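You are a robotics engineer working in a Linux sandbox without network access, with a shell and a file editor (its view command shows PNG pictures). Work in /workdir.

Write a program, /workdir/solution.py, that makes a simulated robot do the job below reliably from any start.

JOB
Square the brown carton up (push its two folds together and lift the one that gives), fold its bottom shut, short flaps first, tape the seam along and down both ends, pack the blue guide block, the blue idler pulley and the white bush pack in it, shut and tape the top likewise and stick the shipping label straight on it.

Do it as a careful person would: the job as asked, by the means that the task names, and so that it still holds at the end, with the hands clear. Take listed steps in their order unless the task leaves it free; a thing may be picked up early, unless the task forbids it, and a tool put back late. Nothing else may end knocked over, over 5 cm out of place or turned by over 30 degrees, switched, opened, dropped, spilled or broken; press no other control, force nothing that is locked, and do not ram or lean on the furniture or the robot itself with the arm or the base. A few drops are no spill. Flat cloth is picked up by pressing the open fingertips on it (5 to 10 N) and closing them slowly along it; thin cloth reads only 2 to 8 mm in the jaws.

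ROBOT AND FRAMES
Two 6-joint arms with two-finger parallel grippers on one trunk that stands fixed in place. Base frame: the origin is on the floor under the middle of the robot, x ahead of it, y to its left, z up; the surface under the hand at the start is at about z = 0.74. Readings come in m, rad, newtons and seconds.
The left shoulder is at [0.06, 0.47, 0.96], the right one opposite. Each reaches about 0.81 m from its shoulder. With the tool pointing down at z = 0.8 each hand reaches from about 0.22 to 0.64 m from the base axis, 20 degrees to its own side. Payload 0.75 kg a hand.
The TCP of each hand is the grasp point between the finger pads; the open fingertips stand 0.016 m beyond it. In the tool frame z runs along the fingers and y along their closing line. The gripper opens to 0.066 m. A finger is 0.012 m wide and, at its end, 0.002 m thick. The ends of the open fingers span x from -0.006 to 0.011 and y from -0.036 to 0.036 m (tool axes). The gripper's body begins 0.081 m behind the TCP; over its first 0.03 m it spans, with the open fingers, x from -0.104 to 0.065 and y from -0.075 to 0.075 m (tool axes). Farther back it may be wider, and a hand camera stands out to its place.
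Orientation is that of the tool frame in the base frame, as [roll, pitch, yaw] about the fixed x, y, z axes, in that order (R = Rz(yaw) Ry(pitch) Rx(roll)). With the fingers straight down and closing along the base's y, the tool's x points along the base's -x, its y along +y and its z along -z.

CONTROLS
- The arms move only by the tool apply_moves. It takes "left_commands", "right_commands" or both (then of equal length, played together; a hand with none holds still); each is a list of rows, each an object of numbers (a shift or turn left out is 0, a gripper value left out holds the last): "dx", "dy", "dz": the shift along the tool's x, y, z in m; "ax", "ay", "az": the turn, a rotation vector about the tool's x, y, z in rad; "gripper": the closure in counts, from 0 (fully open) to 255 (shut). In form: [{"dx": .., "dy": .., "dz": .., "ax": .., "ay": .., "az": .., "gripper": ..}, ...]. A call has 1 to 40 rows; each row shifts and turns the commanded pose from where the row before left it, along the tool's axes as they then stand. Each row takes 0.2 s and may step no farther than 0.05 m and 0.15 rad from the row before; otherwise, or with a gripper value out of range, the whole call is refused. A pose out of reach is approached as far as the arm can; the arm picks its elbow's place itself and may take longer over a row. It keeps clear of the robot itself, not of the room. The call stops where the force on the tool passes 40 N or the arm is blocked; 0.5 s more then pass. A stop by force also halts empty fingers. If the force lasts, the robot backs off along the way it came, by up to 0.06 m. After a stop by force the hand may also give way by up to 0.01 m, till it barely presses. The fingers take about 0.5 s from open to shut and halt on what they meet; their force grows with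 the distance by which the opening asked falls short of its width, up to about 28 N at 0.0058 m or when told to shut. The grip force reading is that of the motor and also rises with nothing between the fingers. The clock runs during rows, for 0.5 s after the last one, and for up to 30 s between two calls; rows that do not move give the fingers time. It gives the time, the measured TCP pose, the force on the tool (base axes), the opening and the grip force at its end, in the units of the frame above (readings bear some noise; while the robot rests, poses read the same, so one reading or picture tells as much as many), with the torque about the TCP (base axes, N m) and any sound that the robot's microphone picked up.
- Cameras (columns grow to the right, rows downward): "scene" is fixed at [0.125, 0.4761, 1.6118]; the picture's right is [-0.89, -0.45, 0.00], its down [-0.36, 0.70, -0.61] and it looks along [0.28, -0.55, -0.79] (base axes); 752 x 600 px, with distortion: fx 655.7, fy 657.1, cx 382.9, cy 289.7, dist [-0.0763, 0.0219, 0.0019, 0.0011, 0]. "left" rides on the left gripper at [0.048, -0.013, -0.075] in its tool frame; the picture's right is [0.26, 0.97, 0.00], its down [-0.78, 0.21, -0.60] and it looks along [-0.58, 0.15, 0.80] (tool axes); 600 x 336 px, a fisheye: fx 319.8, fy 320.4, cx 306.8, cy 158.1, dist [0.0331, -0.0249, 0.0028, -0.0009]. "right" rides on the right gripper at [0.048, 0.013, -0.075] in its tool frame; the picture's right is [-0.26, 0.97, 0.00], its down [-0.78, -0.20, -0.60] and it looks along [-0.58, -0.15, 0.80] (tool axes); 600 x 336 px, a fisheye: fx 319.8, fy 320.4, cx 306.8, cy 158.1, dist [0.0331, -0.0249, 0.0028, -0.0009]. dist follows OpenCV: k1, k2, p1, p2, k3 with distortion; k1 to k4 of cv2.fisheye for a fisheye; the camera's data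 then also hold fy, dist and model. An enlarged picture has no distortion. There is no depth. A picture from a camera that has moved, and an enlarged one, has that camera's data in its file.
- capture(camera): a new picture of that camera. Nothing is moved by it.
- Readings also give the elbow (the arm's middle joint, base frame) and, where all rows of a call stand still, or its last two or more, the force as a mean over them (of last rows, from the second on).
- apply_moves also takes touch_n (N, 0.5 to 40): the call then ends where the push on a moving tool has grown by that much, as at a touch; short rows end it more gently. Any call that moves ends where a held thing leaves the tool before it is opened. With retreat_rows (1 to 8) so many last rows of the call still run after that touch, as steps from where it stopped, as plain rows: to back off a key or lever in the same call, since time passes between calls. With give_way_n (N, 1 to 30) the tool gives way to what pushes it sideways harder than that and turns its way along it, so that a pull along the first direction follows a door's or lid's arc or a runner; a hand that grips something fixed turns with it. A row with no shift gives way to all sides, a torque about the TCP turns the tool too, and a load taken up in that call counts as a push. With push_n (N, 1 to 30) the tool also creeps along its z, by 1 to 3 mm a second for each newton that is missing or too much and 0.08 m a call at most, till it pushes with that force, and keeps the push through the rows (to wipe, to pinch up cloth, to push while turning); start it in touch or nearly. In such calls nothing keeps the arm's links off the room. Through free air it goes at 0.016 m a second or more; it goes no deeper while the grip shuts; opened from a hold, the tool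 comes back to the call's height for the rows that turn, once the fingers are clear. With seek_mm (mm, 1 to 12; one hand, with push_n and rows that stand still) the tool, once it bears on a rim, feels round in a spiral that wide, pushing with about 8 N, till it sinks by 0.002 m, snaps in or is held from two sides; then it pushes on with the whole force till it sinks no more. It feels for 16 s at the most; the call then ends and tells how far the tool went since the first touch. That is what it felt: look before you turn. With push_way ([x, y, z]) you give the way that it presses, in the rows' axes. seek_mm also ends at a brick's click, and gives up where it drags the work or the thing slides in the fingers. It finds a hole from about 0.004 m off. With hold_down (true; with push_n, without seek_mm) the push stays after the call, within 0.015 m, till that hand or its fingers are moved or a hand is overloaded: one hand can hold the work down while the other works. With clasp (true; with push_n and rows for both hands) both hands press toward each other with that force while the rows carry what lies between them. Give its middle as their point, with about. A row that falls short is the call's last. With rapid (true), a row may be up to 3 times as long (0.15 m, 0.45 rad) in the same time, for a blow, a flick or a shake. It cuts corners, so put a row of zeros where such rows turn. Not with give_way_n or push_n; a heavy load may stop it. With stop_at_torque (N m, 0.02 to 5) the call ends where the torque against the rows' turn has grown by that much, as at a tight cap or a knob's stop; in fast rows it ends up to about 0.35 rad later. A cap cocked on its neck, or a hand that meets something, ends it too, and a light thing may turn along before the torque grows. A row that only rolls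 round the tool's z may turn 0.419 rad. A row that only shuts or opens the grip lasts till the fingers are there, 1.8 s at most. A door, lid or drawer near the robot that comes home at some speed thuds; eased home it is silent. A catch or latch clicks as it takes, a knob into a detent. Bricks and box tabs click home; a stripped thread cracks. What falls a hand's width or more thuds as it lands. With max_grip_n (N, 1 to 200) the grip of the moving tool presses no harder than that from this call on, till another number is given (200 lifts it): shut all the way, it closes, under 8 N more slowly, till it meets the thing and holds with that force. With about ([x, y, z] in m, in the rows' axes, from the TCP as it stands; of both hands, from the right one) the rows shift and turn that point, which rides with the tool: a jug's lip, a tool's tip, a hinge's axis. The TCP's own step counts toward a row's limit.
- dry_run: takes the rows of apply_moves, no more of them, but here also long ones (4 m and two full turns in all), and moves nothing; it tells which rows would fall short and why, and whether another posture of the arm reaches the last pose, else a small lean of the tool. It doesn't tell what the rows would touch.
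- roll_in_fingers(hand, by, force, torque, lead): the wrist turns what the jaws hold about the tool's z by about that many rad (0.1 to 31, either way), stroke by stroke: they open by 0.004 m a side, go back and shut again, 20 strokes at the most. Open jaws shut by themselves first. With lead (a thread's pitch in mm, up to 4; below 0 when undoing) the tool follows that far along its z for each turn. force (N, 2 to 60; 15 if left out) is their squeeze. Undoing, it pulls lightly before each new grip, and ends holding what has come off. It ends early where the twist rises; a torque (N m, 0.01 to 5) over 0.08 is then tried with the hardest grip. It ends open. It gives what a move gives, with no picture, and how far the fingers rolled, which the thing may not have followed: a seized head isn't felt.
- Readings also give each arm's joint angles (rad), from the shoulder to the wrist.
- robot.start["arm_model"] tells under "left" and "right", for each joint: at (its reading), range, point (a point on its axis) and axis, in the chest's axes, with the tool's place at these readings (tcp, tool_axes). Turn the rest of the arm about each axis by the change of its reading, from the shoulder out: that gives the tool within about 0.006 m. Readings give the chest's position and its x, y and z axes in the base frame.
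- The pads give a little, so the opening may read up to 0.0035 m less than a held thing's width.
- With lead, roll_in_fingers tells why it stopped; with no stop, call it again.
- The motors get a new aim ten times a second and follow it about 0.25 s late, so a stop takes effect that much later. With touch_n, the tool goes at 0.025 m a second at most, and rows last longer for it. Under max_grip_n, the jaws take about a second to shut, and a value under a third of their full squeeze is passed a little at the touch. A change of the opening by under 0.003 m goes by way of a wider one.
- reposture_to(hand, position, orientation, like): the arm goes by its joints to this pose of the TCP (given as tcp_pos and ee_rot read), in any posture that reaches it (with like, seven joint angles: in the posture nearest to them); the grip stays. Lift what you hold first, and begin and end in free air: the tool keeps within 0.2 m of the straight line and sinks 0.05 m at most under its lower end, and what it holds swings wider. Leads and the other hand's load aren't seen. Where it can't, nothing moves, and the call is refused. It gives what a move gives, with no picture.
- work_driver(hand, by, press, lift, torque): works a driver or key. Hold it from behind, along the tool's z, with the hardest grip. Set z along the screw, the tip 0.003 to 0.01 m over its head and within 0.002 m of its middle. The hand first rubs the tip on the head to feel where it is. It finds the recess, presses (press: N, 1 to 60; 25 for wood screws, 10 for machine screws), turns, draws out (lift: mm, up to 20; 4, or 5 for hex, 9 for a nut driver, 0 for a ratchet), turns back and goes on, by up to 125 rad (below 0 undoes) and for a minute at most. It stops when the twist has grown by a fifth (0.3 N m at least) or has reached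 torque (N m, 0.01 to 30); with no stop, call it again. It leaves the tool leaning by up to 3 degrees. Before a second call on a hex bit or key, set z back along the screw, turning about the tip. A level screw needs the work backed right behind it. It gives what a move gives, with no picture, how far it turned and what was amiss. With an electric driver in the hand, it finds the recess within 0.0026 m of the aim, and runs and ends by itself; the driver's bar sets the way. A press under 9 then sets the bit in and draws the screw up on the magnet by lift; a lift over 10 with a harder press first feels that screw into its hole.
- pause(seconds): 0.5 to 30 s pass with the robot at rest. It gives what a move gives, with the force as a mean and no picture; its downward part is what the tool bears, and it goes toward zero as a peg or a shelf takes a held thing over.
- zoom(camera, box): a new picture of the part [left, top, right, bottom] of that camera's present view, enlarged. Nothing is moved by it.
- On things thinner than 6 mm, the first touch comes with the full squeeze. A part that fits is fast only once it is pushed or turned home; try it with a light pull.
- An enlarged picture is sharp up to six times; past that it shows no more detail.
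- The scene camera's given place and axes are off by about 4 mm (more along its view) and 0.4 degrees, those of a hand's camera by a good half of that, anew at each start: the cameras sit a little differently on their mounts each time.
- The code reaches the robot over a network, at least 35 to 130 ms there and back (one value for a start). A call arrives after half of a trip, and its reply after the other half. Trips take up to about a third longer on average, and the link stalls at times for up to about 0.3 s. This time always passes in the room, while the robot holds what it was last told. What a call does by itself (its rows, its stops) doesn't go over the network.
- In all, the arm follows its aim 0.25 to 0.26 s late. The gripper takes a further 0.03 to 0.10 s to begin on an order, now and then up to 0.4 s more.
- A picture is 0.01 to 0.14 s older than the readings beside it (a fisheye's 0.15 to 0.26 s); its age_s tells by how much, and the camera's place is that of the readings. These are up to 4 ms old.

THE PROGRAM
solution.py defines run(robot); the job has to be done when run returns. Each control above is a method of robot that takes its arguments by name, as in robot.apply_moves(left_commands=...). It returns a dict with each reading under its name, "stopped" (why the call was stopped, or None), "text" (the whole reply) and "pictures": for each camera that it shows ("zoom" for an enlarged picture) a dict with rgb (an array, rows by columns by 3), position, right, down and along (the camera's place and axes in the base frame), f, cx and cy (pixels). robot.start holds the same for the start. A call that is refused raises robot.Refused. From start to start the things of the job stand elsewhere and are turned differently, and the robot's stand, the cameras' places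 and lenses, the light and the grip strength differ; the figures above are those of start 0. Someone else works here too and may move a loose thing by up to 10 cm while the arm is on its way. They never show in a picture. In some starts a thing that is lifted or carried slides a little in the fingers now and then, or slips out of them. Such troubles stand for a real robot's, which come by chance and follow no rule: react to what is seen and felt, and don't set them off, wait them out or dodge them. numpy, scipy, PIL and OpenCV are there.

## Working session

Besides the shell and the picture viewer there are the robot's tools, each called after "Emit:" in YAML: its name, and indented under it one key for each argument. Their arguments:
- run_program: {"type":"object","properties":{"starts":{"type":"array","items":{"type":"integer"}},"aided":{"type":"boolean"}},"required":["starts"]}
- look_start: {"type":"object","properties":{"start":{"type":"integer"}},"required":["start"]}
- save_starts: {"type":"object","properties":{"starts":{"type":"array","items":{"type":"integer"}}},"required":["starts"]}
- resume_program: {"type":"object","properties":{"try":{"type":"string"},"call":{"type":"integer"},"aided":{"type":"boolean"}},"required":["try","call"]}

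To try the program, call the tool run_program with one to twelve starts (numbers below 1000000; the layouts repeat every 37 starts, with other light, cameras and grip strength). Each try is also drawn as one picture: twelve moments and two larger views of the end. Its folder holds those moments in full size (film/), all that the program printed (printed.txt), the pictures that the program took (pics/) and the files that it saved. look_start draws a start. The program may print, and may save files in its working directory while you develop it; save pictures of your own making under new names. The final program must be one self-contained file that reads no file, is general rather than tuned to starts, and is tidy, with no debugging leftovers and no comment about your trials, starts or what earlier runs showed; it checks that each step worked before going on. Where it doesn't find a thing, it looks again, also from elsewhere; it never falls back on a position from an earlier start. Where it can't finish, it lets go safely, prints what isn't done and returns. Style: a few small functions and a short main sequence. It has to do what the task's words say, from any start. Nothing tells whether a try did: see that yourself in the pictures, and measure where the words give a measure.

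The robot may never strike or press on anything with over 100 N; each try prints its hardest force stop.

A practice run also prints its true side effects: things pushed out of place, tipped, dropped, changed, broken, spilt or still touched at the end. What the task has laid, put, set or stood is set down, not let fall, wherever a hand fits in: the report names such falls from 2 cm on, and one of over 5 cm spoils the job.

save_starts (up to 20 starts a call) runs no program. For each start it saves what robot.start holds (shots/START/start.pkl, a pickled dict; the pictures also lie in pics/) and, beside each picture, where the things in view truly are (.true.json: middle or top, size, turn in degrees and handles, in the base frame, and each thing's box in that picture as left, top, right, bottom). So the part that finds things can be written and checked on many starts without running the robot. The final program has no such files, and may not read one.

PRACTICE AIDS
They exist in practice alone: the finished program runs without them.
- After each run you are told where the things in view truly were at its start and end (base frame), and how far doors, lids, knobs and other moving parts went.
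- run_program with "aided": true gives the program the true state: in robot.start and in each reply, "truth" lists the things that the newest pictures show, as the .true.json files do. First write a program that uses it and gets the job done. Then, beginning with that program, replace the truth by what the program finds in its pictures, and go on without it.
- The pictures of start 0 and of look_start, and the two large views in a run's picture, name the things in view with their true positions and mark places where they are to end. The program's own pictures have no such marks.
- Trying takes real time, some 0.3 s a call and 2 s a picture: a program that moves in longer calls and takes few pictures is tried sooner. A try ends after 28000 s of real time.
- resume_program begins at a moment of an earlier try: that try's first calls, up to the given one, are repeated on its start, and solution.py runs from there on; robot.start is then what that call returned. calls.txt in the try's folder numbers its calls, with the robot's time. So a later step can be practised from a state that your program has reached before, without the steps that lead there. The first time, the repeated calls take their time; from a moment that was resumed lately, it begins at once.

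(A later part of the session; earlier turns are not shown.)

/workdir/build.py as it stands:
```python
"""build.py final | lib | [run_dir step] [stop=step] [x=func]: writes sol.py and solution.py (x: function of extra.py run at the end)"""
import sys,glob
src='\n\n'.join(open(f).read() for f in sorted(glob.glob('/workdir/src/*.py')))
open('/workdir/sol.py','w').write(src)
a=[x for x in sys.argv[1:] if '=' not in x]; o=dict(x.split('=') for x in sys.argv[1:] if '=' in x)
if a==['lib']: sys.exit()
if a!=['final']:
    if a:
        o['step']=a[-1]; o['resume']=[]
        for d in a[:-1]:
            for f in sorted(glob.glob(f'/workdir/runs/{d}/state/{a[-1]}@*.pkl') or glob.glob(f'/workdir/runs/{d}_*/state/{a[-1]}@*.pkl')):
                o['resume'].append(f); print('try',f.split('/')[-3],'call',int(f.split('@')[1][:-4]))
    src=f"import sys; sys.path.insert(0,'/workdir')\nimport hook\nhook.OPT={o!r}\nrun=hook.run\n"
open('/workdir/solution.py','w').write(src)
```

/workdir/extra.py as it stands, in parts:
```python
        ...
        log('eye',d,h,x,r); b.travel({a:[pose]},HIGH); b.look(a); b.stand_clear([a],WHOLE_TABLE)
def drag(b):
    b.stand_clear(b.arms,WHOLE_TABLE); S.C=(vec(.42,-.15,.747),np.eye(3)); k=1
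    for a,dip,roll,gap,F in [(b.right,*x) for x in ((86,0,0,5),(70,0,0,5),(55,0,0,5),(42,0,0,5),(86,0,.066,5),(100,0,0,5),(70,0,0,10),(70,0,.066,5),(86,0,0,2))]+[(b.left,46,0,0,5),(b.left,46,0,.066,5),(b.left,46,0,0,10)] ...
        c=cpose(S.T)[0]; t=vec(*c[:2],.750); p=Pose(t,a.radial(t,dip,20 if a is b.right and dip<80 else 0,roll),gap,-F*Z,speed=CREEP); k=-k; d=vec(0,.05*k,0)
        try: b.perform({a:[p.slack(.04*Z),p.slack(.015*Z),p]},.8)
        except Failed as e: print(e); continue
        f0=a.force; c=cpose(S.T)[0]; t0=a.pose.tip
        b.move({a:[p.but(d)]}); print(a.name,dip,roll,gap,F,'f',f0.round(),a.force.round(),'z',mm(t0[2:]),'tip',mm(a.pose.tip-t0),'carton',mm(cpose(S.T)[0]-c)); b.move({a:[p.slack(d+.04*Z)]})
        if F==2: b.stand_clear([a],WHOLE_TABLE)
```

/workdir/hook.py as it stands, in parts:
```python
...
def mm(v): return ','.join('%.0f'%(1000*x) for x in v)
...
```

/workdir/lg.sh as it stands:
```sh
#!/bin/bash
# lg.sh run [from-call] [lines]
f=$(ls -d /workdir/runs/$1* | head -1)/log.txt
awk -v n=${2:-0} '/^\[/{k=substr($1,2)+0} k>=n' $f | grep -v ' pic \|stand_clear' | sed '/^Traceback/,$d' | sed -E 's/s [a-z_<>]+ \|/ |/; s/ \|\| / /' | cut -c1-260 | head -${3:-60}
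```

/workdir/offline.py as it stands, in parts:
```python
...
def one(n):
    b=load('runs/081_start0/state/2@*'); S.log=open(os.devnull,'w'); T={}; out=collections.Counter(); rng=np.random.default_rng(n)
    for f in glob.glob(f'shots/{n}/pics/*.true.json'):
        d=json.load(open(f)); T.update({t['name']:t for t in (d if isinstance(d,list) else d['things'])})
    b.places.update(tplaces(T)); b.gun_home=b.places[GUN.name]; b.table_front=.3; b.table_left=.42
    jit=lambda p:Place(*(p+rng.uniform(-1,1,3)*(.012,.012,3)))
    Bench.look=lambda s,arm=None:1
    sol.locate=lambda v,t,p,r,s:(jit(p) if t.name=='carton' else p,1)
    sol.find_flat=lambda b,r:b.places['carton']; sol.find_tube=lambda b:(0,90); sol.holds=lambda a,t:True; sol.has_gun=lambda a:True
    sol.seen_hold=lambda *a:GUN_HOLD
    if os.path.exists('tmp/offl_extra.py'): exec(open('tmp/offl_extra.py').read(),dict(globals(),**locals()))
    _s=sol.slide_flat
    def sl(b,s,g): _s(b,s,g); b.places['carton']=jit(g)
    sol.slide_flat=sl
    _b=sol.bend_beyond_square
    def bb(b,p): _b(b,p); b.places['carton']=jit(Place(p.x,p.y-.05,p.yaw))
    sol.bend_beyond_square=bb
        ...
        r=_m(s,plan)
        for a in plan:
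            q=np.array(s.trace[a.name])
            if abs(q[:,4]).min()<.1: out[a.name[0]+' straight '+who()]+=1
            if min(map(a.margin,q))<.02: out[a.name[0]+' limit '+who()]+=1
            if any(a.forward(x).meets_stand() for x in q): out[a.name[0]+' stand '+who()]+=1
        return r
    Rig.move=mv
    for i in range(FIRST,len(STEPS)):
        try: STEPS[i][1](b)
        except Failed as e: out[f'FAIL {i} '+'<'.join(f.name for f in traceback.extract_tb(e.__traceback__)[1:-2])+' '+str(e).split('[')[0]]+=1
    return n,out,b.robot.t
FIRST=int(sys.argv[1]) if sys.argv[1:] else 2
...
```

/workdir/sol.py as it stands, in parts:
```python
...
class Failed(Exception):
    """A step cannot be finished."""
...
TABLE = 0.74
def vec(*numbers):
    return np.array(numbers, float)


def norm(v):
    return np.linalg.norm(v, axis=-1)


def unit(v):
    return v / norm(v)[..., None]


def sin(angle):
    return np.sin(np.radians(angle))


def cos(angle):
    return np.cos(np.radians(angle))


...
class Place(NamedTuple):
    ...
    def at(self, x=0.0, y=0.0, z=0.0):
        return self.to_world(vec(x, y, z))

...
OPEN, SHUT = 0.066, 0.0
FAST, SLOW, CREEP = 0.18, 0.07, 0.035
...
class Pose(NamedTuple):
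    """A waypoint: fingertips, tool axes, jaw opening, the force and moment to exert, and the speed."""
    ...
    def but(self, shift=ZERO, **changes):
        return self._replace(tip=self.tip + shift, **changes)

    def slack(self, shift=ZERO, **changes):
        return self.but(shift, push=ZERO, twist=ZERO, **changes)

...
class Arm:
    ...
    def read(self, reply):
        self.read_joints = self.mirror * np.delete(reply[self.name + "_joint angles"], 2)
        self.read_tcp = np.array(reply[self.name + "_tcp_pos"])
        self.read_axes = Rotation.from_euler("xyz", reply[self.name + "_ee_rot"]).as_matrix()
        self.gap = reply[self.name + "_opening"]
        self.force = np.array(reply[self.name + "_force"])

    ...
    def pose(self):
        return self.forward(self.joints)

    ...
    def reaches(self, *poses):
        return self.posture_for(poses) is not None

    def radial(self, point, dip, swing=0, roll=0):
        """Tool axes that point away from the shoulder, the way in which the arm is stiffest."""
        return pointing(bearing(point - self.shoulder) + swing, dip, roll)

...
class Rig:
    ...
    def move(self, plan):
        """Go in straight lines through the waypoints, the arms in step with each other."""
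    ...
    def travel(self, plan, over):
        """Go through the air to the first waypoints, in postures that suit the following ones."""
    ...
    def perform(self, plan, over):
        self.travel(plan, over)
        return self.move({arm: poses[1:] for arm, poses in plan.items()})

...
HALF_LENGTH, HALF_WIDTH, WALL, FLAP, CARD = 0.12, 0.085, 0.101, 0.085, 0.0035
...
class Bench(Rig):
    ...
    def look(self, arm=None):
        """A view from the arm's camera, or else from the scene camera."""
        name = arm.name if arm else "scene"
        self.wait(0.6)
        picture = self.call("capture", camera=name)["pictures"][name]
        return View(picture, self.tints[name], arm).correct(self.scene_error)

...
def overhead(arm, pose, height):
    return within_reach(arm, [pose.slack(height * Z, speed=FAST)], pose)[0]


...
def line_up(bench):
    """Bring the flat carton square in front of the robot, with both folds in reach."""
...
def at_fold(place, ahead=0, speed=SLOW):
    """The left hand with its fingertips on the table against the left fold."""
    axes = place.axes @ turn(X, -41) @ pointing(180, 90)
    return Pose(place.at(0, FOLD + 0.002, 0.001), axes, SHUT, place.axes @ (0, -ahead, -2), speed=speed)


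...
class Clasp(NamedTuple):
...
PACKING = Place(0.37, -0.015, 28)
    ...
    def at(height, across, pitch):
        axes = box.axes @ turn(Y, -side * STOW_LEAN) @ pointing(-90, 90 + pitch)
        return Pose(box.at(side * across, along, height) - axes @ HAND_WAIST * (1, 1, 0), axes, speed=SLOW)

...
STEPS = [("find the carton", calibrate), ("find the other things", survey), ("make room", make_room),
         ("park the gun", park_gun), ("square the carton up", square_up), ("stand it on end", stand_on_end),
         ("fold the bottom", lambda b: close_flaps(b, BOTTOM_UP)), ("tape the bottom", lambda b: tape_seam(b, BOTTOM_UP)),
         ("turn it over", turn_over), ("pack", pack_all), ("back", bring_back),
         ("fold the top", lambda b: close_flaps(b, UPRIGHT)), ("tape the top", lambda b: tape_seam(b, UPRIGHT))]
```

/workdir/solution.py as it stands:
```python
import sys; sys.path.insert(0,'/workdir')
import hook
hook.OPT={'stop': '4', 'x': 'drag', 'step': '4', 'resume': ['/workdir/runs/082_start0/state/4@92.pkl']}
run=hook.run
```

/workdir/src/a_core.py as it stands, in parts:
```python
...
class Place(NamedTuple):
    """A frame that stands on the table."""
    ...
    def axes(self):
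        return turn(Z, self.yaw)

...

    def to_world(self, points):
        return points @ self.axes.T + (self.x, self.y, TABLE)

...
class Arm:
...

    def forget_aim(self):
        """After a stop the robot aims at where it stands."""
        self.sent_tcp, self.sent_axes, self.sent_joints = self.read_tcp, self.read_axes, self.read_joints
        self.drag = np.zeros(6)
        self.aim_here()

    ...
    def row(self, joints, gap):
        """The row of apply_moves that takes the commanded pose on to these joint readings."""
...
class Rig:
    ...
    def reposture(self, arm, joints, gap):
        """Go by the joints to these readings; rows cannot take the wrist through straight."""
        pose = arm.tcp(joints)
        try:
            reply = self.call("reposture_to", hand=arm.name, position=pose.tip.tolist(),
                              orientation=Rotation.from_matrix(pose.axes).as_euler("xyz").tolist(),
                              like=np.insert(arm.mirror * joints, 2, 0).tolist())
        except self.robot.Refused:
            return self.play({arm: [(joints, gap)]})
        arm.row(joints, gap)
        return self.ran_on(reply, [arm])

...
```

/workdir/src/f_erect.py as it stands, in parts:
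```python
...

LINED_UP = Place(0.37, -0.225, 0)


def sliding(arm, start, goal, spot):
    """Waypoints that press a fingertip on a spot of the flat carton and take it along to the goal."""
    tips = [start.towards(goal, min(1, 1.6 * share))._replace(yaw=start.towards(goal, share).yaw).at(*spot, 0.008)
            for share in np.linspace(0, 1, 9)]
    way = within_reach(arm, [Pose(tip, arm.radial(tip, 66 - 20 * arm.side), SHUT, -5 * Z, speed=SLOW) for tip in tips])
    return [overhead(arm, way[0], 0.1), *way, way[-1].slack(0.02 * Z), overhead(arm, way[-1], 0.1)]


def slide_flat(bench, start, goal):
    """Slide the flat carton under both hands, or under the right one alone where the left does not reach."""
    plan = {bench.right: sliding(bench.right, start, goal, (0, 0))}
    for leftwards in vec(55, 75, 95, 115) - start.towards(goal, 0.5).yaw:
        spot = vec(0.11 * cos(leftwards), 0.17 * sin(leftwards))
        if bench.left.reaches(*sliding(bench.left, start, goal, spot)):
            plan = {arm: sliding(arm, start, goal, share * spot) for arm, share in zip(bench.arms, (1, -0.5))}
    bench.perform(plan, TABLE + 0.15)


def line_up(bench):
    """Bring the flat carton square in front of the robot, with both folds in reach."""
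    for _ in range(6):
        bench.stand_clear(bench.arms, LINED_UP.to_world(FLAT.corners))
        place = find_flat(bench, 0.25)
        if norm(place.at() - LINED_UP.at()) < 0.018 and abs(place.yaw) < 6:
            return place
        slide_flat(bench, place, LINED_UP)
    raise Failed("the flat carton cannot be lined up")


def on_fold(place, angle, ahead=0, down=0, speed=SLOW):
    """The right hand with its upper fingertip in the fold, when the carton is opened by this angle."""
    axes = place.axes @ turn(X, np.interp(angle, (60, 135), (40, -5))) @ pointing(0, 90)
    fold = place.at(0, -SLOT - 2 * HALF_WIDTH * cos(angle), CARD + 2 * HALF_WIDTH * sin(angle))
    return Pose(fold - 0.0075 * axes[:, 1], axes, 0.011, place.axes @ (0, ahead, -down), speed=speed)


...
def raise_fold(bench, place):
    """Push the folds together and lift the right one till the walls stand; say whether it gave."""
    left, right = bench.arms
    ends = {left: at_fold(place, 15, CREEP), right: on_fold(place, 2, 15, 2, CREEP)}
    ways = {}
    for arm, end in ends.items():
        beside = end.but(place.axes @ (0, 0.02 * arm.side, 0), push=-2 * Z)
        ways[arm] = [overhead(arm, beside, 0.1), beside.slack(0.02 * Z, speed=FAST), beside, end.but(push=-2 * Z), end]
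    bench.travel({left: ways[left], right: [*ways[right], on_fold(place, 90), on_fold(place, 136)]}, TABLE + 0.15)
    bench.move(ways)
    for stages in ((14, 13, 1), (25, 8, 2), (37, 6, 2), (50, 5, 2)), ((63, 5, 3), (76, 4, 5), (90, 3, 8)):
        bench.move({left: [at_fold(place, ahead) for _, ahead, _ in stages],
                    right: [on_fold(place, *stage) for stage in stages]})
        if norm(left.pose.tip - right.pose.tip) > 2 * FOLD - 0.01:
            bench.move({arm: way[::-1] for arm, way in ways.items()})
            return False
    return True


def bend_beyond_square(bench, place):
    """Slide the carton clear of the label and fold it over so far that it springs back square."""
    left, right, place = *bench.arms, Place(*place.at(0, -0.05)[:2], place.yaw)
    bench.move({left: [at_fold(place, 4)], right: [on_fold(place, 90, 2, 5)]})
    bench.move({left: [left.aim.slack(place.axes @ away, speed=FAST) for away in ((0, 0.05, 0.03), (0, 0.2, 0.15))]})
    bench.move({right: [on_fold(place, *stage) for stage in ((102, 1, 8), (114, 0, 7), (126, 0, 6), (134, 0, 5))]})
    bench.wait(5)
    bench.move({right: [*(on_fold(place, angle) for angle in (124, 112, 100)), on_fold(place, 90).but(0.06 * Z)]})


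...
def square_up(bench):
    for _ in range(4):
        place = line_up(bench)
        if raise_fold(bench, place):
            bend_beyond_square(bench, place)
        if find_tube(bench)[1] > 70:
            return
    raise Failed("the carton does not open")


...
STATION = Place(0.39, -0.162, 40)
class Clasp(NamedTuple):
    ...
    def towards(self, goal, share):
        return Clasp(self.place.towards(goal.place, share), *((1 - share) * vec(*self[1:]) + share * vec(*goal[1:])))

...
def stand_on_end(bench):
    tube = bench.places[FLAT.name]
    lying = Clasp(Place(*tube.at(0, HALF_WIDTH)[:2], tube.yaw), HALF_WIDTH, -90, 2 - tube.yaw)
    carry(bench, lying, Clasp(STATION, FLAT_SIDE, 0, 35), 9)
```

```bash
cd /workdir; python3 - <<'E'
s=open('/workdir/extra.py').read(); open('/workdir/extra.py','w').write(s[:s.index('def drag')])
s=open('/workdir/src/f_erect.py').read()
a=s.index("def sliding("); b=s.index("def line_up")
s=s[:a]+'''def sliding(arm, start, goal, spot):
    """Waypoints that press steep fingertips on a spot of the flat carton and take it to the goal; or None."""
    tips = [start.towards(goal, min(1, 1.6 * share))._replace(yaw=start.towards(goal, share).yaw).at(*spot, 0.012)
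            for share in np.linspace(0, 1, 9)]
    tips.append(tips[-1] + 0.006 * unit(tips[-1] - tips[0]))
    for dip, swing in itertools.product((75, 85, 65, 55), (0, 25)):
        way = [Pose(tip, arm.radial(tip, dip, swing), SHUT, -5 * Z, speed=SLOW) for tip in tips]
        way = [way[0].slack(0.06 * Z), way[0].slack(0.015 * Z), way[0].but(speed=CREEP), *way[1:], way[-1].slack(0.06 * Z)]
        if arm.reaches(*way):
            return way
    return None


def slide_flat(bench, start, goal):
    """Slide the flat carton under both hands, or under the right one alone where the left does not reach."""
    spots = [vec(0.11 * cos(angle), 0.17 * sin(angle)) for angle in vec(95, 115, 75, 135, 55) - start.towards(goal, 0.5).yaw]
    plans = [{arm: sliding(arm, start, goal, share * spot) for arm, share in zip(bench.arms, (1, -0.5))} for spot in spots]
    for plan in *plans, {bench.right: sliding(bench.right, start, goal, (0, 0))}:
        if all(plan.values()):
            return bench.perform(plan, TABLE + 0.15)
    raise Failed("the flat carton is out of reach")


'''+s[b:]
open('/workdir/src/f_erect.py','w').write(s)
s=open('/workdir/offline.py').read()
s=s.replace("(jit(p) if t.name=='carton' else p,1)","(jit(min((STATION,PACKING),key=lambda q:norm(q.at()-p.at()))) if t.name=='carton' else p,1)")
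s=s.replace("    def sl(b,s,g): _s(b,s,g);","    def sl(b,s,g):\n        q=b.left.aim_joints; _s(b,s,g)\n        if q is b.left.aim_joints: out['right only']+=1\n       ")
s=s.replace("range(FIRST,len(STEPS))","range(FIRST,int(os.environ.get('TO',len(STEPS))))")
open('/workdir/offline.py','w').write(s)
E
python3 build.py 082 4; TO=6 python3 offline.py 4
```

```text
try 082_start0 call 92
try 082_start1 call 114
try 082_start2 call 89
try 082_start4 call 73
right only 22 29 33
done
```

```bash
cd /workdir && python3 build.py 082 4
```

```text
try 082_start0 call 92
try 082_start1 call 114
try 082_start2 call 89
try 082_start4 call 73
```

Emit:
resume_program:
  try: "082_start0"
  call: 92
  aided: true

```text
start 0: the program ran to its end; ended at 424 s after 105 calls; force stops 5, the hardest at 40 N; side effects: none; picture: runs/085_start0/film.png
truly, at the start (base frame, m): brown carton middle [0.42, -0.065, 0.742], turned -90.0 degrees; blue guide block middle [0.428, 0.128, 0.754], turned 54.0 degrees; brown carton inside top [0.375, -0.065, 0.828], turned -90.0 degrees; blue idler pulley middle [0.288, 0.258, 0.753], turned -99.0 degrees; white bush pack middle [0.464, 0.295, 0.755], turned 99.0 degrees; shipping label middle [0.535, 0.17, 0.815], turned -90.0 degrees; brown carton front bottom flap middle [0.326, -0.065, 0.742], turned to 0.0 degrees (shut 90.0, open 0.0); brown carton left bottom flap middle [0.33, -0.03, 0.749], turned to 0.0 degrees (shut 90.0, open 0.0); brown carton back bottom flap middle [0.326, -0.235, 0.752], turned to 0.0 degrees (shut 90.0, open 0.0); label feeder middle [0.561, 0.17, 0.777], turned -90.0 degrees; brown carton left wall middle [0.42, -0.03, 0.749], turned to 2.0 degrees (shut 90.0, open 0.0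); brown carton back wall middle [0.42, -0.235, 0.752], turned to 178.0 degrees (shut 90.0, open 0.0); brown carton front top flap middle [0.514, -0.065, 0.742], turned to 0.0 degrees (shut 90.0, open 0.0); brown carton left top flap middle [0.51, -0.03, 0.749], turned to 0.0 degrees (shut 90.0, open 0.0); brown carton back top flap middle [0.514, -0.235, 0.752], turned to 0.0 degrees (shut 90.0, open 0.0); red tape gun middle [0.434, -0.486, 0.769], turned 10.0 degrees
truly, at the end (base frame, m): brown carton middle [0.375, -0.18, 0.742], turned -88.0 degrees; blue guide block middle [0.34, 0.364, 0.754], turned 1.0 degrees; brown carton inside top [0.33, -0.182, 0.828], turned -88.0 degrees; blue idler pulley middle [0.288, 0.258, 0.753], turned -99.0 degrees; white bush pack middle [0.464, 0.295, 0.755], turned 99.0 degrees; shipping label middle [0.535, 0.17, 0.815], turned -90.0 degrees; brown carton back bottom flap middle [0.287, -0.354, 0.752], turned to 0.0 degrees (shut 90.0, open 0.0); brown carton back wall middle [0.381, -0.35, 0.752], turned to 178.0 degrees (shut 90.0, open 0.0); brown carton back top flap middle [0.475, -0.347, 0.752], turned to 0.0 degrees (shut 90.0, open 0.0); brown carton front bottom flap middle [0.281, -0.184, 0.742], turned to 0.1 degrees (shut 90.0, open 0.0); brown carton left bottom flap middle [0.284, -0.148, 0.749], turned to 0.0 degrees (shut 90.0, open 0.0); brown carton left wall middle [0.374, -0.145, 0.749], turned to 2.0 degrees (shut 90.0, open 0.0); brown carton front top flap middle [0.469, -0.177, 0.742], turned to 0.1 degrees (shut 90.0, open 0.0); brown carton left top flap middle [0.464, -0.142, 0.749], turned to 0.0 degrees (shut 90.0, open 0.0); red tape gun middle [0.488, -0.612, 0.769], turned 0.0 degrees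; label feeder middle [0.561, 0.17, 0.777], turned -90.0 degrees
truly, parts that move: brown carton front bottom flap turns from 90 (shut) to 0 (open) degrees: 0 at the start, 0 to 0.1 on the way, 0.1 at the end; brown carton left bottom flap turns from 90 (shut) to 0 (open) degrees: 0 at the start, 0 to 0 on the way, 0 at the end; brown carton back bottom flap turns from 90 (shut) to 0 (open) degrees: 0 at the start, 0 to 0 on the way, 0 at the end; brown carton left wall turns from 90 (shut) to 0 (open) degrees: 2 at the start, 2 to 2 on the way, 2 at the end; brown carton back wall turns from 90 (shut) to 0 (open) degrees: 178 at the start, 178 to 178 on the way, 178 at the end; brown carton front top flap turns from 90 (shut) to 0 (open) degrees: 0 at the start, 0 to 0.1 on the way, 0.1 at the end; brown carton left top flap turns from 90 (shut) to 0 (open) degrees: 0 at the start, 0 to 0 on the way, 0 at the end; brown carton back top flap turns from 90 (shut) to 0 (open) degrees: 0 at the start, 0 to 0 on the way, 0 at the end
  ! call 108 raise_fold<square_up stopped in row 10 (left hand): the force on the tool passed its limit at 40 N (the readings are from after the stop); the commanded pose is now the measured one {}
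  ! call 136 raise_fold<square_up stopped in row 10 (left hand): the force on the tool passed its limit at 40 N (the readings are from after the stop); the commanded pose is now the measured one {}
  ! call 164 raise_fold<square_up stopped in row 10 (left hand): the force on the tool passed its limit at 40 N (the readings are from after the stop); the commanded pose is now the measured one {}
  ! call 167 bend_beyond_square<square_up stopped in row 3 (left hand): the force on the tool passed its limit at 40 N (the readings are from after the stop); the commanded pose is now the measured one {}
  ! call 185 raise_fold<square_up stopped in row 10 (left hand): the force on the tool passed its limit at 40 N (the readings are from after the stop); the commanded pose is now the measured one {}
FAILED step 4 call 197 423s: the carton does not open C 378,-265,747 y2 up-0 p-0 w2
```

```bash
cd /workdir && ./lg.sh 085 96 22 | cut -c1-170 | grep -v "see carton[0-9]\{3\}"; grep -h "raise_fold" runs/057_start13/log.txt runs/054_start0/log.txt| sed -E 's/s [a-z_<>]+ \|/ |/' | cut -c1-170 | head -12
```

```text
[98] 188 | l 411,13,815 e 3,-1,3 f -3,3,0 o0 | r 422,-238,814 e -0,2,2 f -1,-0,1 o0 C 420,-150,747 y0 up-0 p0 w2
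[99] 193 | l 360,-59,808 e 3,2,-4 f 2,-2,-2 o0 | r 376,-312,817 e 5,3,5 f 0,0,-3 o0 C 382,-217,747 y-0 up-0 p-0 w2
    see carton11 379,-222 y-0.6 m0.68 ERR -3,-5 y-0.1
[105] 206 | l 575,208,1072 e 193,203,231 f -3,2,1 o0 | r 378,-449,845 e 1,4,1 f -0,0,1 o11 C 382,-217,747 y-0 up-0 p-0 w2
    FLIP left reposture<<genexpr>
[107] 210 | l 379,6,833 e -3,1,-8 f -3,2,-0 o0 C 382,-217,747 y-0 up-0 p-0 w2
  ! call 108 raise_fold<square_up stopped in row 10 (left hand): the force on the tool passed its limit at 40 N (the readings are from after the stop); the commanded pose
[108] 213 | l 381,-0,744 e 0,0,0 f 2,-1,0 o0 | r 379,-439,745 e 0,0,0 f -1,0,-0 o11 C 382,-217,747 y-0 up-0 p-0 w2
[109] 216 | l 369,-32,748 e -13,-17,7 f -0,-1,4 o0 | r 373,-366,867 e -4,6,-2 f 0,0,-2 o11 C 382,-230,747 y0 up-0 p0 w2
[110] 218 | l 370,-32,748 e -12,-17,7 f -1,-2,6 o0 | r 374,-264,905 e -5,0,-6 f -2,-1,-1 o11 C 382,-230,747 y0 up-0 p0 w2
[111] 220 | l 385,-69,748 e 4,-4,7 f -2,6,8 o0 | r 376,-314,907 e -3,-0,-4 f 3,1,-0 o11 C 390,-266,747 y-2 up-0 p-0 w2
[112] 222 | l 386,136,891 e 3,1,0 f 3,-2,-2 o0 | r 375,-314,907 e -3,-0,-3 f 3,0,-1 o11 C 389,-262,747 y-1 up-0 p-0 w2
[113] 225 | r 378,-200,861 e -2,-4,-6 f -3,-3,0 o11 C 389,-262,747 y-1 up0 p-0 w2
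[115] 234 | r 378,-315,973 e -0,-2,3 f 1,0,-2 o11 C 389,-262,747 y-1 up-0 p-0 w2
    FLIP left reposture<<genexpr>
    see carton8 388,-269 y-1.1 m0.66 ERR -1,-7 y-0.1
    see carton60 379,-255 y-2.6 m0.60 ERR -10,6 y-1.6
[128] 250 | l 385,-3,844 e 1,-2,3 f -3,3,1 o0 | r 415,-458,847 e 3,1,2 f 0,-1,1 o10 ||  ft0 lt0 lw2 rw2
[129] 254 | l 386,-24,743 e 1,-2,2 f -3,17,2 o0 | r 414,-438,745 e 3,1,0 f 2,-15,-1 o8 ||  fb0 ft0 lt0 lw2 rw2
[130] 257 | l 386,-23,740 e 2,-1,-1 f -3,6,0 o0 | r 409,-378,870 e 2,1,1 f 4,-4,1 o10 ||  fb0 ft0 lt0 lw50 rw50
[131] 259 | l 385,-25,741 e 1,-3,-0 f -2,7,0 o0 | r 400,-273,911 e -0,-3,1 f -5,-5,10 o10 ||  fb0 ft0 lt0 lw91 rw91
[132] 262 | l 375,156,895 e 2,-2,4 f 3,-2,-2 o0 | r 400,-269,912 e -0,1,2 f -1,-2,7 o11 ||  ft0 lt0 lw92 rw92
[133] 265 | r 396,-154,868 e 3,-5,6 f -7,-8,17 o8 ||  bt-3 fb0 ft0 lt6 lw135 rw135
[135] 272 | r 402,-270,973 e 2,0,2 f 0,-0,-2 o10 ||  bt-1 ft0 lt1 lw87 rw87grep: runs/054_start0/log.txt: No such file or directory
```

```bash
cd /workdir && cat >> extra.py <<'E'
def jam(b):
    place=line_up(b); a=b.left; end=at_fold(place,0,CREEP); bes=end.but(.02*Y)
    b.travel({a:[overhead(a,bes,.1),bes,end]},.89)
    for p in [bes.slack(.02*Z),bes.slack(.01*Z),bes.slack(.005*Z),bes,*(bes.but(-y*Y) for y in (.004,.008,.012,.016,.02))]:
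        b.move({a:[p]}); print(mm(a.pose.tip),'e',mm(a.pose.tip-p.tip),a.force.round(),a.read_joints.round(2),mm(a.sent_joints-a.read_joints))
    b.look(a); b.look(); print(mm(a.joint_error))
E
python3 build.py 082_start0 4 stop=4 x=jam
```

```text
try 082_start0 call 92
```

Emit:
resume_program:
  try: "082_start0"
  call: 92
  aided: true

```text
start 0: the program ran to its end; ended at 223 s after 28 calls; force stops 1, the hardest at 40 N; side effects: none; picture: runs/086_start0/film.png
truly, at the start (base frame, m): brown carton middle [0.42, -0.065, 0.742], turned -90.0 degrees; blue guide block middle [0.428, 0.128, 0.754], turned 54.0 degrees; brown carton inside top [0.375, -0.065, 0.828], turned -90.0 degrees; blue idler pulley middle [0.288, 0.258, 0.753], turned -99.0 degrees; white bush pack middle [0.464, 0.295, 0.755], turned 99.0 degrees; shipping label middle [0.535, 0.17, 0.815], turned -90.0 degrees; brown carton front bottom flap middle [0.326, -0.065, 0.742], turned to 0.0 degrees (shut 90.0, open 0.0); brown carton left bottom flap middle [0.33, -0.03, 0.749], turned to 0.0 degrees (shut 90.0, open 0.0); brown carton back bottom flap middle [0.326, -0.235, 0.752], turned to 0.0 degrees (shut 90.0, open 0.0); label feeder middle [0.561, 0.17, 0.777], turned -90.0 degrees; brown carton left wall middle [0.42, -0.03, 0.749], turned to 2.0 degrees (shut 90.0, open 0.0); brown carton back wall middle [0.42, -0.235, 0.752], turned to 178.0 degrees (shut 90.0, open 0.0); brown carton front top flap middle [0.514, -0.065, 0.742], turned to 0.0 degrees (shut 90.0, open 0.0); brown carton left top flap middle [0.51, -0.03, 0.749], turned to 0.0 degrees (shut 90.0, open 0.0); brown carton back top flap middle [0.514, -0.235, 0.752], turned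 to 0.0 degrees (shut 90.0, open 0.0); red tape gun middle [0.434, -0.486, 0.769], turned 10.0 degrees
truly, at the end (base frame, m): brown carton middle [0.386, -0.13, 0.742], turned -91.0 degrees; blue guide block middle [0.34, 0.364, 0.754], turned 1.0 degrees; brown carton inside top [0.341, -0.129, 0.828], turned -91.0 degrees; blue idler pulley middle [0.288, 0.258, 0.753], turned -99.0 degrees; white bush pack middle [0.464, 0.295, 0.755], turned 99.0 degrees; shipping label middle [0.535, 0.17, 0.815], turned -90.0 degrees; brown carton left wall middle [0.387, -0.095, 0.749], turned to 2.0 degrees (shut 90.0, open 0.0); brown carton left top flap middle [0.477, -0.097, 0.749], turned to 0.0 degrees (shut 90.0, open 0.0); brown carton left bottom flap middle [0.297, -0.093, 0.749], turned to 0.0 degrees (shut 90.0, open 0.0); brown carton front top flap middle [0.48, -0.132, 0.742], turned to 0.0 degrees (shut 90.0, open 0.0); brown carton front bottom flap middle [0.292, -0.128, 0.742], turned to 0.1 degrees (shut 90.0, open 0.0); label feeder middle [0.561, 0.17, 0.777], turned -90.0 degrees; brown carton back wall middle [0.382, -0.3, 0.752], turned to 178.0 degrees (shut 90.0, open 0.0); brown carton back top flap middle [0.476, -0.302, 0.752], turned to 0.0 degrees (shut 90.0, open 0.0); brown carton back bottom flap middle [0.288, -0.298, 0.752], turned to 0.0 degrees (shut 90.0, open 0.0); red tape gun middle [0.488, -0.612, 0.769], turned 0.0 degrees
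truly, parts that move: brown carton front bottom flap turns from 90 (shut) to 0 (open) degrees: 0 at the start, 0 to 0.1 on the way, 0.1 at the end; brown carton left bottom flap turns from 90 (shut) to 0 (open) degrees: 0 at the start, 0 to 0 on the way, 0 at the end; brown carton back bottom flap turns from 90 (shut) to 0 (open) degrees: 0 at the start, 0 to 0 on the way, 0 at the end; brown carton left wall turns from 90 (shut) to 0 (open) degrees: 2 at the start, 2 to 2 on the way, 2 at the end; brown carton back wall turns from 90 (shut) to 0 (open) degrees: 178 at the start, 178 to 178 on the way, 178 at the end; brown carton front top flap turns from 90 (shut) to 0 (open) degrees: 0 at the start, 0 to 0 on the way, 0 at the end; brown carton left top flap turns from 90 (shut) to 0 (open) degrees: 0 at the start, 0 to 0 on the way, 0 at the end; brown carton back top flap turns from 90 (shut) to 0 (open) degrees: 0 at the start, 0 to 0 on the way, 0 at the end
380,8,755 e -4,1,-6 [-3.  2.  2.] [-0.77  0.76  1.62  1.96 -0.51  0.19] 3,-3,-17,1,-1,-5
381,8,745 e -3,1,-6 [-2.  2.  2.] [-0.77  0.78  1.62  1.93 -0.5   0.22] 3,-5,-14,-1,-3,0
381,7,740 e -3,0,-6 [-3.  4.  3.] [-0.77  0.79  1.61  1.91 -0.5   0.24] 3,-5,-14,1,-2,-1
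381,7,740 e -3,0,-1 [-9. 12. 16.] [-0.77  0.8   1.61  1.91 -0.5   0.25] 3,9,-14,-8,2,5
382,7,740 e -2,4,-1 [-14.  19.  21.] [-0.77  0.8   1.61  1.92 -0.5   0.24] -6,13,-22,1,8,-12
384,4,740 e 0,5,-1 [-13.  21.  24.] [-0.77  0.8   1.59  1.93 -0.5   0.22] -10,13,-20,-4,9,-5
386,1,740 e 2,6,-1 [-12.  18.  21.] [-0.78  0.81  1.57  1.95 -0.5   0.19] -14,12,-17,-10,10,1
  ! call 115 jam stopped in row 1 (left hand): the force on the tool passed its limit at 40 N (the readings are from after the stop); the commanded pose is now the measured one {}
389,-4,745 e 5,5,4 [ 0.  0. -1.] [-0.78  0.81  1.55  1.96 -0.51  0.18] 0,0,0,0,0,0
390,-8,741 e 6,5,-0 [-5.  8.  9.] [-0.78  0.83  1.54  1.95 -0.5   0.17] -17,9,-12,7,4,-14
-11,-0,3,8,-23,24
DONE 223s call 120 C 384,-215,747 y-1 up-0 p-0 w2
```

```bash
cd /workdir; python3 - <<'E'
s=open('/workdir/extra.py').read(); open('/workdir/extra.py','w').write(s[:s.index('def jam')])
s=open('/workdir/src/a_core.py').read()
s=s.replace('''        """After a stop the robot aims at where it stands."""
        self.sent_tcp, self.sent_axes, self.sent_joints = self.read_tcp, self.read_axes, self.read_joints
''','''        self.forget_sent()
''').replace('''    def forget_aim(self):''','''    def forget_sent(self):
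        """After a stop or a change of posture the robot aims at where it stands."""
        self.sent_tcp, self.sent_axes, self.sent_joints = self.read_tcp, self.read_axes, self.read_joints

    def forget_aim(self):''').replace('''        arm.row(joints, gap)
        return self.ran_on''','''        arm.forget_sent()
        return self.ran_on''')
open('/workdir/src/a_core.py','w').write(s)
s=open('/workdir/src/f_erect.py').read()
s=s.replace("(0, 0.02 * arm.side, 0), push=-2 * Z)","(0, min(0, 0.03 * arm.side), 0), push=-2 * Z)").replace('''        place = line_up(bench)
        if raise''','''        place = line_up(bench).shifted(0, 0.01)
        if raise''')
s=s.replace("Place(*place.at(0, -0.05)[:2], place.yaw)","place.shifted(0, -0.05)").replace("Place(*tube.at(0, HALF_WIDTH)[:2], tube.yaw)","tube.shifted(0, HALF_WIDTH)").replace("Place(0.37, -0.225, 0)","Place(0.37, -0.235, 0)")
s=s.replace("{left: [at_fold(place, 4)], right: [on_fold(place, 90, 2, 5)]}","{left: [left.aim.slack(0.012 * Z), at_fold(place, 4).but(0.012 * Z)], right: [right.aim, on_fold(place, 90, 2, 5)]}")
open('/workdir/src/f_erect.py','w').write(s)
s=open('/workdir/src/a_core.py').read()
s=s.replace('''    def to_world(self, points):
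        return points @ self.axes.T + (self.x''','''    def shifted(self, x, y):
        return Place(*self.at(x, y)[:2], self.yaw)

    def to_world(self, points):
        return points @ self.axes.T + (self.x''')
open('/workdir/src/a_core.py','w').write(s)
E
python3 build.py;  TO=6 python3 offline.py 4 0 1 2 3 4 5 6 7
```

```text
done
```

Emit:
run_program:
  starts: [0,1,2,4]
  aided: true

```text
start 0: the program ran to its end; ended at 546 s after 250 calls; force stops 0; side effects: none; picture: runs/087_start0/film.png
truly, at the start (base frame, m): brown carton middle [0.42, -0.065, 0.742], turned -90.0 degrees; blue guide block middle [0.428, 0.128, 0.754], turned 54.0 degrees; brown carton inside top [0.375, -0.065, 0.828], turned -90.0 degrees; blue idler pulley middle [0.288, 0.258, 0.753], turned -99.0 degrees; white bush pack middle [0.464, 0.295, 0.755], turned 99.0 degrees; shipping label middle [0.535, 0.17, 0.815], turned -90.0 degrees; brown carton front bottom flap middle [0.326, -0.065, 0.742], turned to 0.0 degrees (shut 90.0, open 0.0); brown carton left bottom flap middle [0.33, -0.03, 0.749], turned to 0.0 degrees (shut 90.0, open 0.0); brown carton back bottom flap middle [0.326, -0.235, 0.752], turned to 0.0 degrees (shut 90.0, open 0.0); label feeder middle [0.561, 0.17, 0.777], turned -90.0 degrees; brown carton left wall middle [0.42, -0.03, 0.749], turned to 2.0 degrees (shut 90.0, open 0.0); brown carton back wall middle [0.42, -0.235, 0.752], turned to 178.0 degrees (shut 90.0, open 0.0); brown carton front top flap middle [0.514, -0.065, 0.742], turned to 0.0 degrees (shut 90.0, open 0.0); brown carton left top flap middle [0.51, -0.03, 0.749], turned to 0.0 degrees (shut 90.0, open 0.0); brown carton back top flap middle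 [0.514, -0.235, 0.752], turned to 0.0 degrees (shut 90.0, open 0.0); red tape gun middle [0.434, -0.486, 0.769], turned 10.0 degrees
truly, at the end (base frame, m): brown carton middle [0.364, -0.097, 0.742], turned -85.0 degrees; blue guide block middle [0.338, 0.362, 0.754], turned 0.0 degrees; brown carton inside top [0.32, -0.101, 0.828], turned -85.0 degrees; blue idler pulley middle [0.288, 0.258, 0.753], turned -99.0 degrees; white bush pack middle [0.464, 0.295, 0.755], turned 99.0 degrees; shipping label middle [0.535, 0.17, 0.815], turned -90.0 degrees; brown carton back bottom flap middle [0.282, -0.254, 0.826], turned to 0.4 degrees (shut 90.0, open 0.0); brown carton back wall middle [0.376, -0.246, 0.826], turned to 151.7 degrees (shut 90.0, open 0.0); brown carton right bottom flap middle [0.29, -0.299, 0.782], turned to -0.0 degrees (shut 90.0, open 0.0); brown carton right wall middle [0.38, -0.292, 0.782], turned to 28.3 degrees (shut 90.0, open 0.0); brown carton back top flap middle [0.469, -0.239, 0.826], turned to 0.1 degrees (shut 90.0, open 0.0); brown carton right top flap middle [0.469, -0.285, 0.782], turned to -0.0 degrees (shut 90.0, open 0.0); red tape gun middle [0.485, -0.613, 0.769], turned 0.0 degrees; brown carton front bottom flap middle [0.271, -0.104, 0.742], turned to 0.3 degrees (shut 90.0, open 0.0); brown carton left bottom flap middle [0.271, -0.058, 0.786], turned to -0.0 degrees (shut 90.0, open 0.0); brown carton left wall middle [0.36, -0.051, 0.786], turned to 28.3 degrees (shut 90.0, open 0.0)
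truly, parts that move: brown carton front bottom flap turns from 90 (shut) to 0 (open) degrees: 0 at the start, 0 to 1.2 on the way, 0.3 at the end; brown carton left bottom flap turns from 90 (shut) to 0 (open) degrees: 0 at the start, 0 to 0.1 on the way, -0 at the end; brown carton back bottom flap turns from 90 (shut) to 0 (open) degrees: 0 at the start, 0 to 0.4 on the way, 0.4 at the end; brown carton left wall turns from 90 (shut) to 0 (open) degrees: 2 at the start, 2 to 91.5 on the way, 28.3 at the end; brown carton back wall turns from 90 (shut) to 0 (open) degrees: 178 at the start, 88.5 to 178 on the way, 151.7 at the end; brown carton front top flap turns from 90 (shut) to 0 (open) degrees: 0 at the start, 0 to 0.6 on the way, 0.2 at the end; brown carton left top flap turns from 90 (shut) to 0 (open) degrees: 0 at the start, 0 to 0.4 on the way, 0 at the end; brown carton back top flap turns from 90 (shut) to 0 (open) degrees: 0 at the start, 0 to 0.1 on the way, 0.1 at the end
FAILED step 4 call 250 546s: the carton does not open C 370,-172,784 y5 up0 p0 w28

start 1: the program ran to its end; ended at 301 s after 147 calls; force stops 0; side effects: none; picture: runs/087_start1/film.png
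truly, at the start (base frame, m): brown carton middle [0.45, -0.155, 0.742], turned -90.0 degrees; blue guide block middle [0.378, 0.03, 0.754], turned -68.0 degrees; brown carton inside top [0.406, -0.155, 0.828], turned -90.0 degrees; blue idler pulley middle [0.316, 0.17, 0.753], turned -32.0 degrees; white bush pack middle [0.354, 0.281, 0.755], turned -55.0 degrees; shipping label middle [0.543, 0.147, 0.815], turned -96.0 degrees; brown carton left bottom flap middle [0.36, -0.12, 0.749], turned to 0.0 degrees (shut 90.0, open 0.0); brown carton front bottom flap middle [0.356, -0.156, 0.742], turned to 0.0 degrees (shut 90.0, open 0.0); brown carton left wall middle [0.45, -0.12, 0.749], turned to 2.0 degrees (shut 90.0, open 0.0); label feeder middle [0.569, 0.145, 0.777], turned -96.0 degrees; brown carton back bottom flap middle [0.357, -0.325, 0.752], turned to 0.0 degrees (shut 90.0, open 0.0); brown carton back wall middle [0.451, -0.325, 0.752], turned to 178.0 degrees (shut 90.0, open 0.0); brown carton right bottom flap middle [0.361, -0.361, 0.745], turned to -0.0 degrees (shut 90.0, open 0.0); brown carton left top flap middle [0.54, -0.119, 0.749], turned to 0.0 degrees (shut 90.0, open 0.0); brown carton front top flap middle [0.544, -0.155, 0.742], turned to 0.0 degrees (shut 90.0, open 0.0); brown carton right wall middle [0.451, -0.36, 0.745], turned to 2.0 degrees (shut 90.0, open 0.0)
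truly, at the end (base frame, m): brown carton middle [0.379, -0.152, 0.742], turned -85.0 degrees; blue guide block middle [0.567, 0.356, 0.754], turned -90.0 degrees; brown carton inside top [0.335, -0.155, 0.828], turned -85.0 degrees; blue idler pulley middle [0.489, 0.275, 0.753], turned -64.0 degrees; white bush pack middle [0.354, 0.281, 0.755], turned -55.0 degrees; shipping label middle [0.543, 0.147, 0.815], turned -96.0 degrees; brown carton left bottom flap middle [0.287, -0.122, 0.762], turned to 0.0 degrees (shut 90.0, open 0.0); brown carton front bottom flap middle [0.286, -0.16, 0.742], turned to 0.3 degrees (shut 90.0, open 0.0); brown carton back bottom flap middle [0.3, -0.326, 0.779], turned to 0.0 degrees (shut 90.0, open 0.0)
truly, parts that move: brown carton left bottom flap turns from 90 (shut) to 0 (open) degrees: 0 at the start, 0 to 0 on the way, 0 at the end; brown carton front bottom flap turns from 90 (shut) to 0 (open) degrees: 0 at the start, 0 to 0.3 on the way, 0.3 at the end; brown carton left wall turns from 90 (shut) to 0 (open) degrees: 2 at the start, 2 to 92.9 on the way, 11.3 at the end; brown carton back bottom flap turns from 90 (shut) to 0 (open) degrees: 0 at the start, 0 to 0 on the way, 0 at the end; brown carton back wall turns from 90 (shut) to 0 (open) degrees: 178 at the start, 87.1 to 178 on the way, 168.7 at the end; brown carton right bottom flap turns from 90 (shut) to 0 (open) degrees: -0 at the start, -0 to -0 on the way, -0 at the end; brown carton left top flap turns from 90 (shut) to 0 (open) degrees: 0 at the start, 0 to 0 on the way, 0 at the end; brown carton front top flap turns from 90 (shut) to 0 (open) degrees: 0 at the start, 0 to 0.1 on the way, 0.1 at the end
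  ! call 142 stand_clear<find_box stopped in row 23 (left hand): the arm was blocked (hand on the other arm); the commanded pose is now the measured one {}
FAILED step 6 call 147 301s: the left hand cannot work at [ 0.254 -0.397  0.89 ] C 386,-235,760 y5 up-0 p-0 w11

start 2: the program ran to its end; ended at 469 s after 195 calls; force stops 2, the hardest at 44 N; side effects: carton back top is still touched; picture: runs/087_start2/film.png
truly, at the start (base frame, m): brown carton middle [0.467, -0.154, 0.742], turned -82.0 degrees; blue guide block middle [0.414, 0.124, 0.754], turned -44.0 degrees; brown carton inside top [0.423, -0.161, 0.828], turned -82.0 degrees; blue idler pulley middle [0.547, 0.26, 0.753], turned 0.0 degrees; white bush pack middle [0.551, 0.092, 0.755], turned 87.0 degrees; shipping label middle [0.646, 0.09, 0.815], turned -75.0 degrees; brown carton front bottom flap middle [0.374, -0.168, 0.742], turned to 0.0 degrees (shut 90.0, open 0.0); brown carton left bottom flap middle [0.373, -0.133, 0.749], turned to 0.0 degrees (shut 90.0, open 0.0); brown carton back bottom flap middle [0.399, -0.336, 0.752], turned to 0.0 degrees (shut 90.0, open 0.0); brown carton left wall middle [0.462, -0.12, 0.749], turned to 2.0 degrees (shut 90.0, open 0.0); brown carton back wall middle [0.492, -0.322, 0.752], turned to 178.0 degrees (shut 90.0, open 0.0); brown carton left top flap middle [0.551, -0.107, 0.749], turned to 0.0 degrees (shut 90.0, open 0.0); brown carton front top flap middle [0.56, -0.141, 0.742], turned to 0.0 degrees (shut 90.0, open 0.0); brown carton back top flap middle [0.585, -0.309, 0.752], turned to 0.0 degrees (shut 90.0, open 0.0); label feeder middle [0.671, 0.097, 0.777], turned -75.0 degrees
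truly, at the end (base frame, m): brown carton middle [0.389, -0.005, 0.882], turned -62.0 degrees; blue guide block middle [0.417, 0.221, 0.754], turned -89.0 degrees; brown carton inside top [0.351, -0.028, 0.795], turned -62.0 degrees; blue idler pulley middle [0.547, 0.26, 0.753], turned 0.0 degrees; white bush pack middle [0.551, 0.092, 0.755], turned 87.0 degrees; shipping label middle [0.646, 0.09, 0.815], turned -75.0 degrees; brown carton right top flap middle [0.337, -0.17, 0.908], turned to -0.0 degrees (shut 90.0, open 0.0); brown carton right wall middle [0.384, -0.148, 0.835], turned to 89.6 degrees (shut 90.0, open 0.0); brown carton back top flap middle [0.217, -0.098, 0.857], turned to 0.9 degrees (shut 90.0, open 0.0); brown carton front top flap middle [0.34, -0.029, 0.958], turned to -0.2 degrees (shut 90.0, open 0.0); brown carton left top flap middle [0.224, 0.045, 0.901], turned to -0.0 degrees (shut 90.0, open 0.0); brown carton left wall middle [0.271, 0.068, 0.827], turned to 89.6 degrees (shut 90.0, open 0.0); brown carton back wall middle [0.266, -0.075, 0.781], turned to 90.4 degrees (shut 90.0, open 0.0); red tape gun middle [0.47, -0.649, 0.769], turned 13.0 degrees; brown carton left bottom flap middle [0.317, 0.042, 0.79], turned to 87.7 degrees (shut 90.0, open 0.0)
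truly, parts that move: brown carton front bottom flap turns from 90 (shut) to 0 (open) degrees: 0 at the start, 0 to 90.3 on the way, 52 at the end; brown carton left bottom flap turns from 90 (shut) to 0 (open) degrees: 0 at the start, 0 to 137.8 on the way, 87.7 at the end; brown carton back bottom flap turns from 90 (shut) to 0 (open) degrees: 0 at the start, 0 to 90.3 on the way, 89.9 at the end; brown carton left wall turns from 90 (shut) to 0 (open) degrees: 2 at the start, 2 to 135 on the way, 89.6 at the end; brown carton back wall turns from 90 (shut) to 0 (open) degrees: 178 at the start, 45 to 178 on the way, 90.4 at the end; brown carton left top flap turns from 90 (shut) to 0 (open) degrees: 0 at the start, 0 to 0 on the way, -0 at the end; brown carton front top flap turns from 90 (shut) to 0 (open) degrees: 0 at the start, -0.7 to 2.8 on the way, -0.2 at the end; brown carton back top flap turns from 90 (shut) to 0 (open) degrees: 0 at the start, -0.3 to 2.1 on the way, 0.9 at the end
  ! call 164 run_tape<tape_seam stopped in row 3 (right hand): the held thing left the tool; the commanded pose is now the measured one {}
  ! call 174 lay_gun<tape_seam stopped in row 11 (right hand): the force on the tool passed its limit at 40 N (the readings are from after the stop); the commanded pose is now the measured one {}
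  ! call 175 lay_gun<tape_seam stopped in row 5 (right hand): the force on the tool passed its limit at 44 N (the readings are from after the stop); the commanded pose is now the measured one {}
FAILED step 9 call 195 468s: the carton is not to be seen C 328,-40,831 y28 up125 p-2 w90 lb87 rb88

start 4: the program ran to its end; ended at 325 s after 134 calls; force stops 0; side effects: none; picture: runs/087_start4/film.png
truly, at the start (base frame, m): brown carton middle [0.36, -0.084, 0.742], turned -58.0 degrees; blue guide block middle [0.453, 0.202, 0.754], turned -91.0 degrees; brown carton inside top [0.322, -0.108, 0.828], turned -58.0 degrees; blue idler pulley middle [0.298, 0.298, 0.753], turned 28.0 degrees; white bush pack middle [0.432, 0.282, 0.755], turned 14.0 degrees; shipping label middle [0.589, 0.118, 0.815], turned -125.0 degrees; brown carton left bottom flap middle [0.265, -0.101, 0.749], turned to 0.0 degrees (shut 90.0, open 0.0); brown carton left top flap middle [0.418, -0.007, 0.749], turned to 0.0 degrees (shut 90.0, open 0.0); brown carton left wall middle [0.341, -0.054, 0.749], turned to 2.0 degrees (shut 90.0, open 0.0); brown carton front bottom flap middle [0.28, -0.133, 0.742], turned to 0.0 degrees (shut 90.0, open 0.0); label feeder middle [0.61, 0.103, 0.777], turned -125.0 degrees; brown carton front top flap middle [0.44, -0.035, 0.742], turned to 0.0 degrees (shut 90.0, open 0.0); brown carton back bottom flap middle [0.369, -0.278, 0.752], turned to 0.0 degrees (shut 90.0, open 0.0); brown carton back wall middle [0.449, -0.229, 0.752], turned to 178.0 degrees (shut 90.0, open 0.0); brown carton back top flap middle [0.529, -0.179, 0.752], turned to 0.0 degrees (shut 90.0, open 0.0)
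truly, at the end (base frame, m): brown carton middle [0.3, -0.264, 0.876], turned -48.0 degrees; blue guide block middle [0.453, 0.202, 0.754], turned -91.0 degrees; brown carton inside top [0.364, -0.205, 0.921], turned -48.0 degrees; blue idler pulley middle [0.298, 0.298, 0.753], turned 28.0 degrees; white bush pack middle [0.432, 0.282, 0.755], turned 14.0 degrees; shipping label middle [0.589, 0.118, 0.815], turned -125.0 degrees; brown carton front bottom flap middle [0.318, -0.247, 0.963], turned to 33.5 degrees (shut 90.0, open 0.0); brown carton left bottom flap middle [0.311, -0.146, 0.927], turned to 85.2 degrees (shut 90.0, open 0.0); brown carton left wall middle [0.282, -0.115, 0.876], turned to 90.2 degrees (shut 90.0, open 0.0); brown carton left top flap middle [0.282, -0.115, 0.787], turned to -0.0 degrees (shut 90.0, open 0.0); brown carton front top flap middle [0.302, -0.262, 0.783], turned to 3.5 degrees (shut 90.0, open 0.0); brown carton back bottom flap middle [0.42, -0.152, 0.969], turned to 13.1 degrees (shut 90.0, open 0.0); brown carton right bottom flap middle [0.417, -0.263, 0.926], turned to 86.0 degrees (shut 90.0, open 0.0)
truly, parts that move: brown carton left bottom flap turns from 90 (shut) to 0 (open) degrees: 0 at the start, 0 to 137.5 on the way, 85.2 at the end; brown carton left top flap turns from 90 (shut) to 0 (open) degrees: 0 at the start, 0 to 0 on the way, -0 at the end; brown carton left wall turns from 90 (shut) to 0 (open) degrees: 2 at the start, 2 to 134.3 on the way, 90.2 at the end; brown carton front bottom flap turns from 90 (shut) to 0 (open) degrees: 0 at the start, 0 to 64.3 on the way, 33.5 at the end; brown carton front top flap turns from 90 (shut) to 0 (open) degrees: 0 at the start, 0 to 3.5 on the way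, 3.5 at the end; brown carton back bottom flap turns from 90 (shut) to 0 (open) degrees: 0 at the start, 0 to 35.6 on the way, 13.1 at the end; brown carton back wall turns from 90 (shut) to 0 (open) degrees: 178 at the start, 45.7 to 178 on the way, 89.8 at the end; brown carton back top flap turns from 90 (shut) to 0 (open) degrees: 0 at the start, -1 to 0.7 on the way, 0.2 at the end
FAILED step 6 call 134 325s: the carton is not to be seen C 364,-205,876 y42 up-90 p0 w90 bb13 fb33 ft3 lb85 rb86
```

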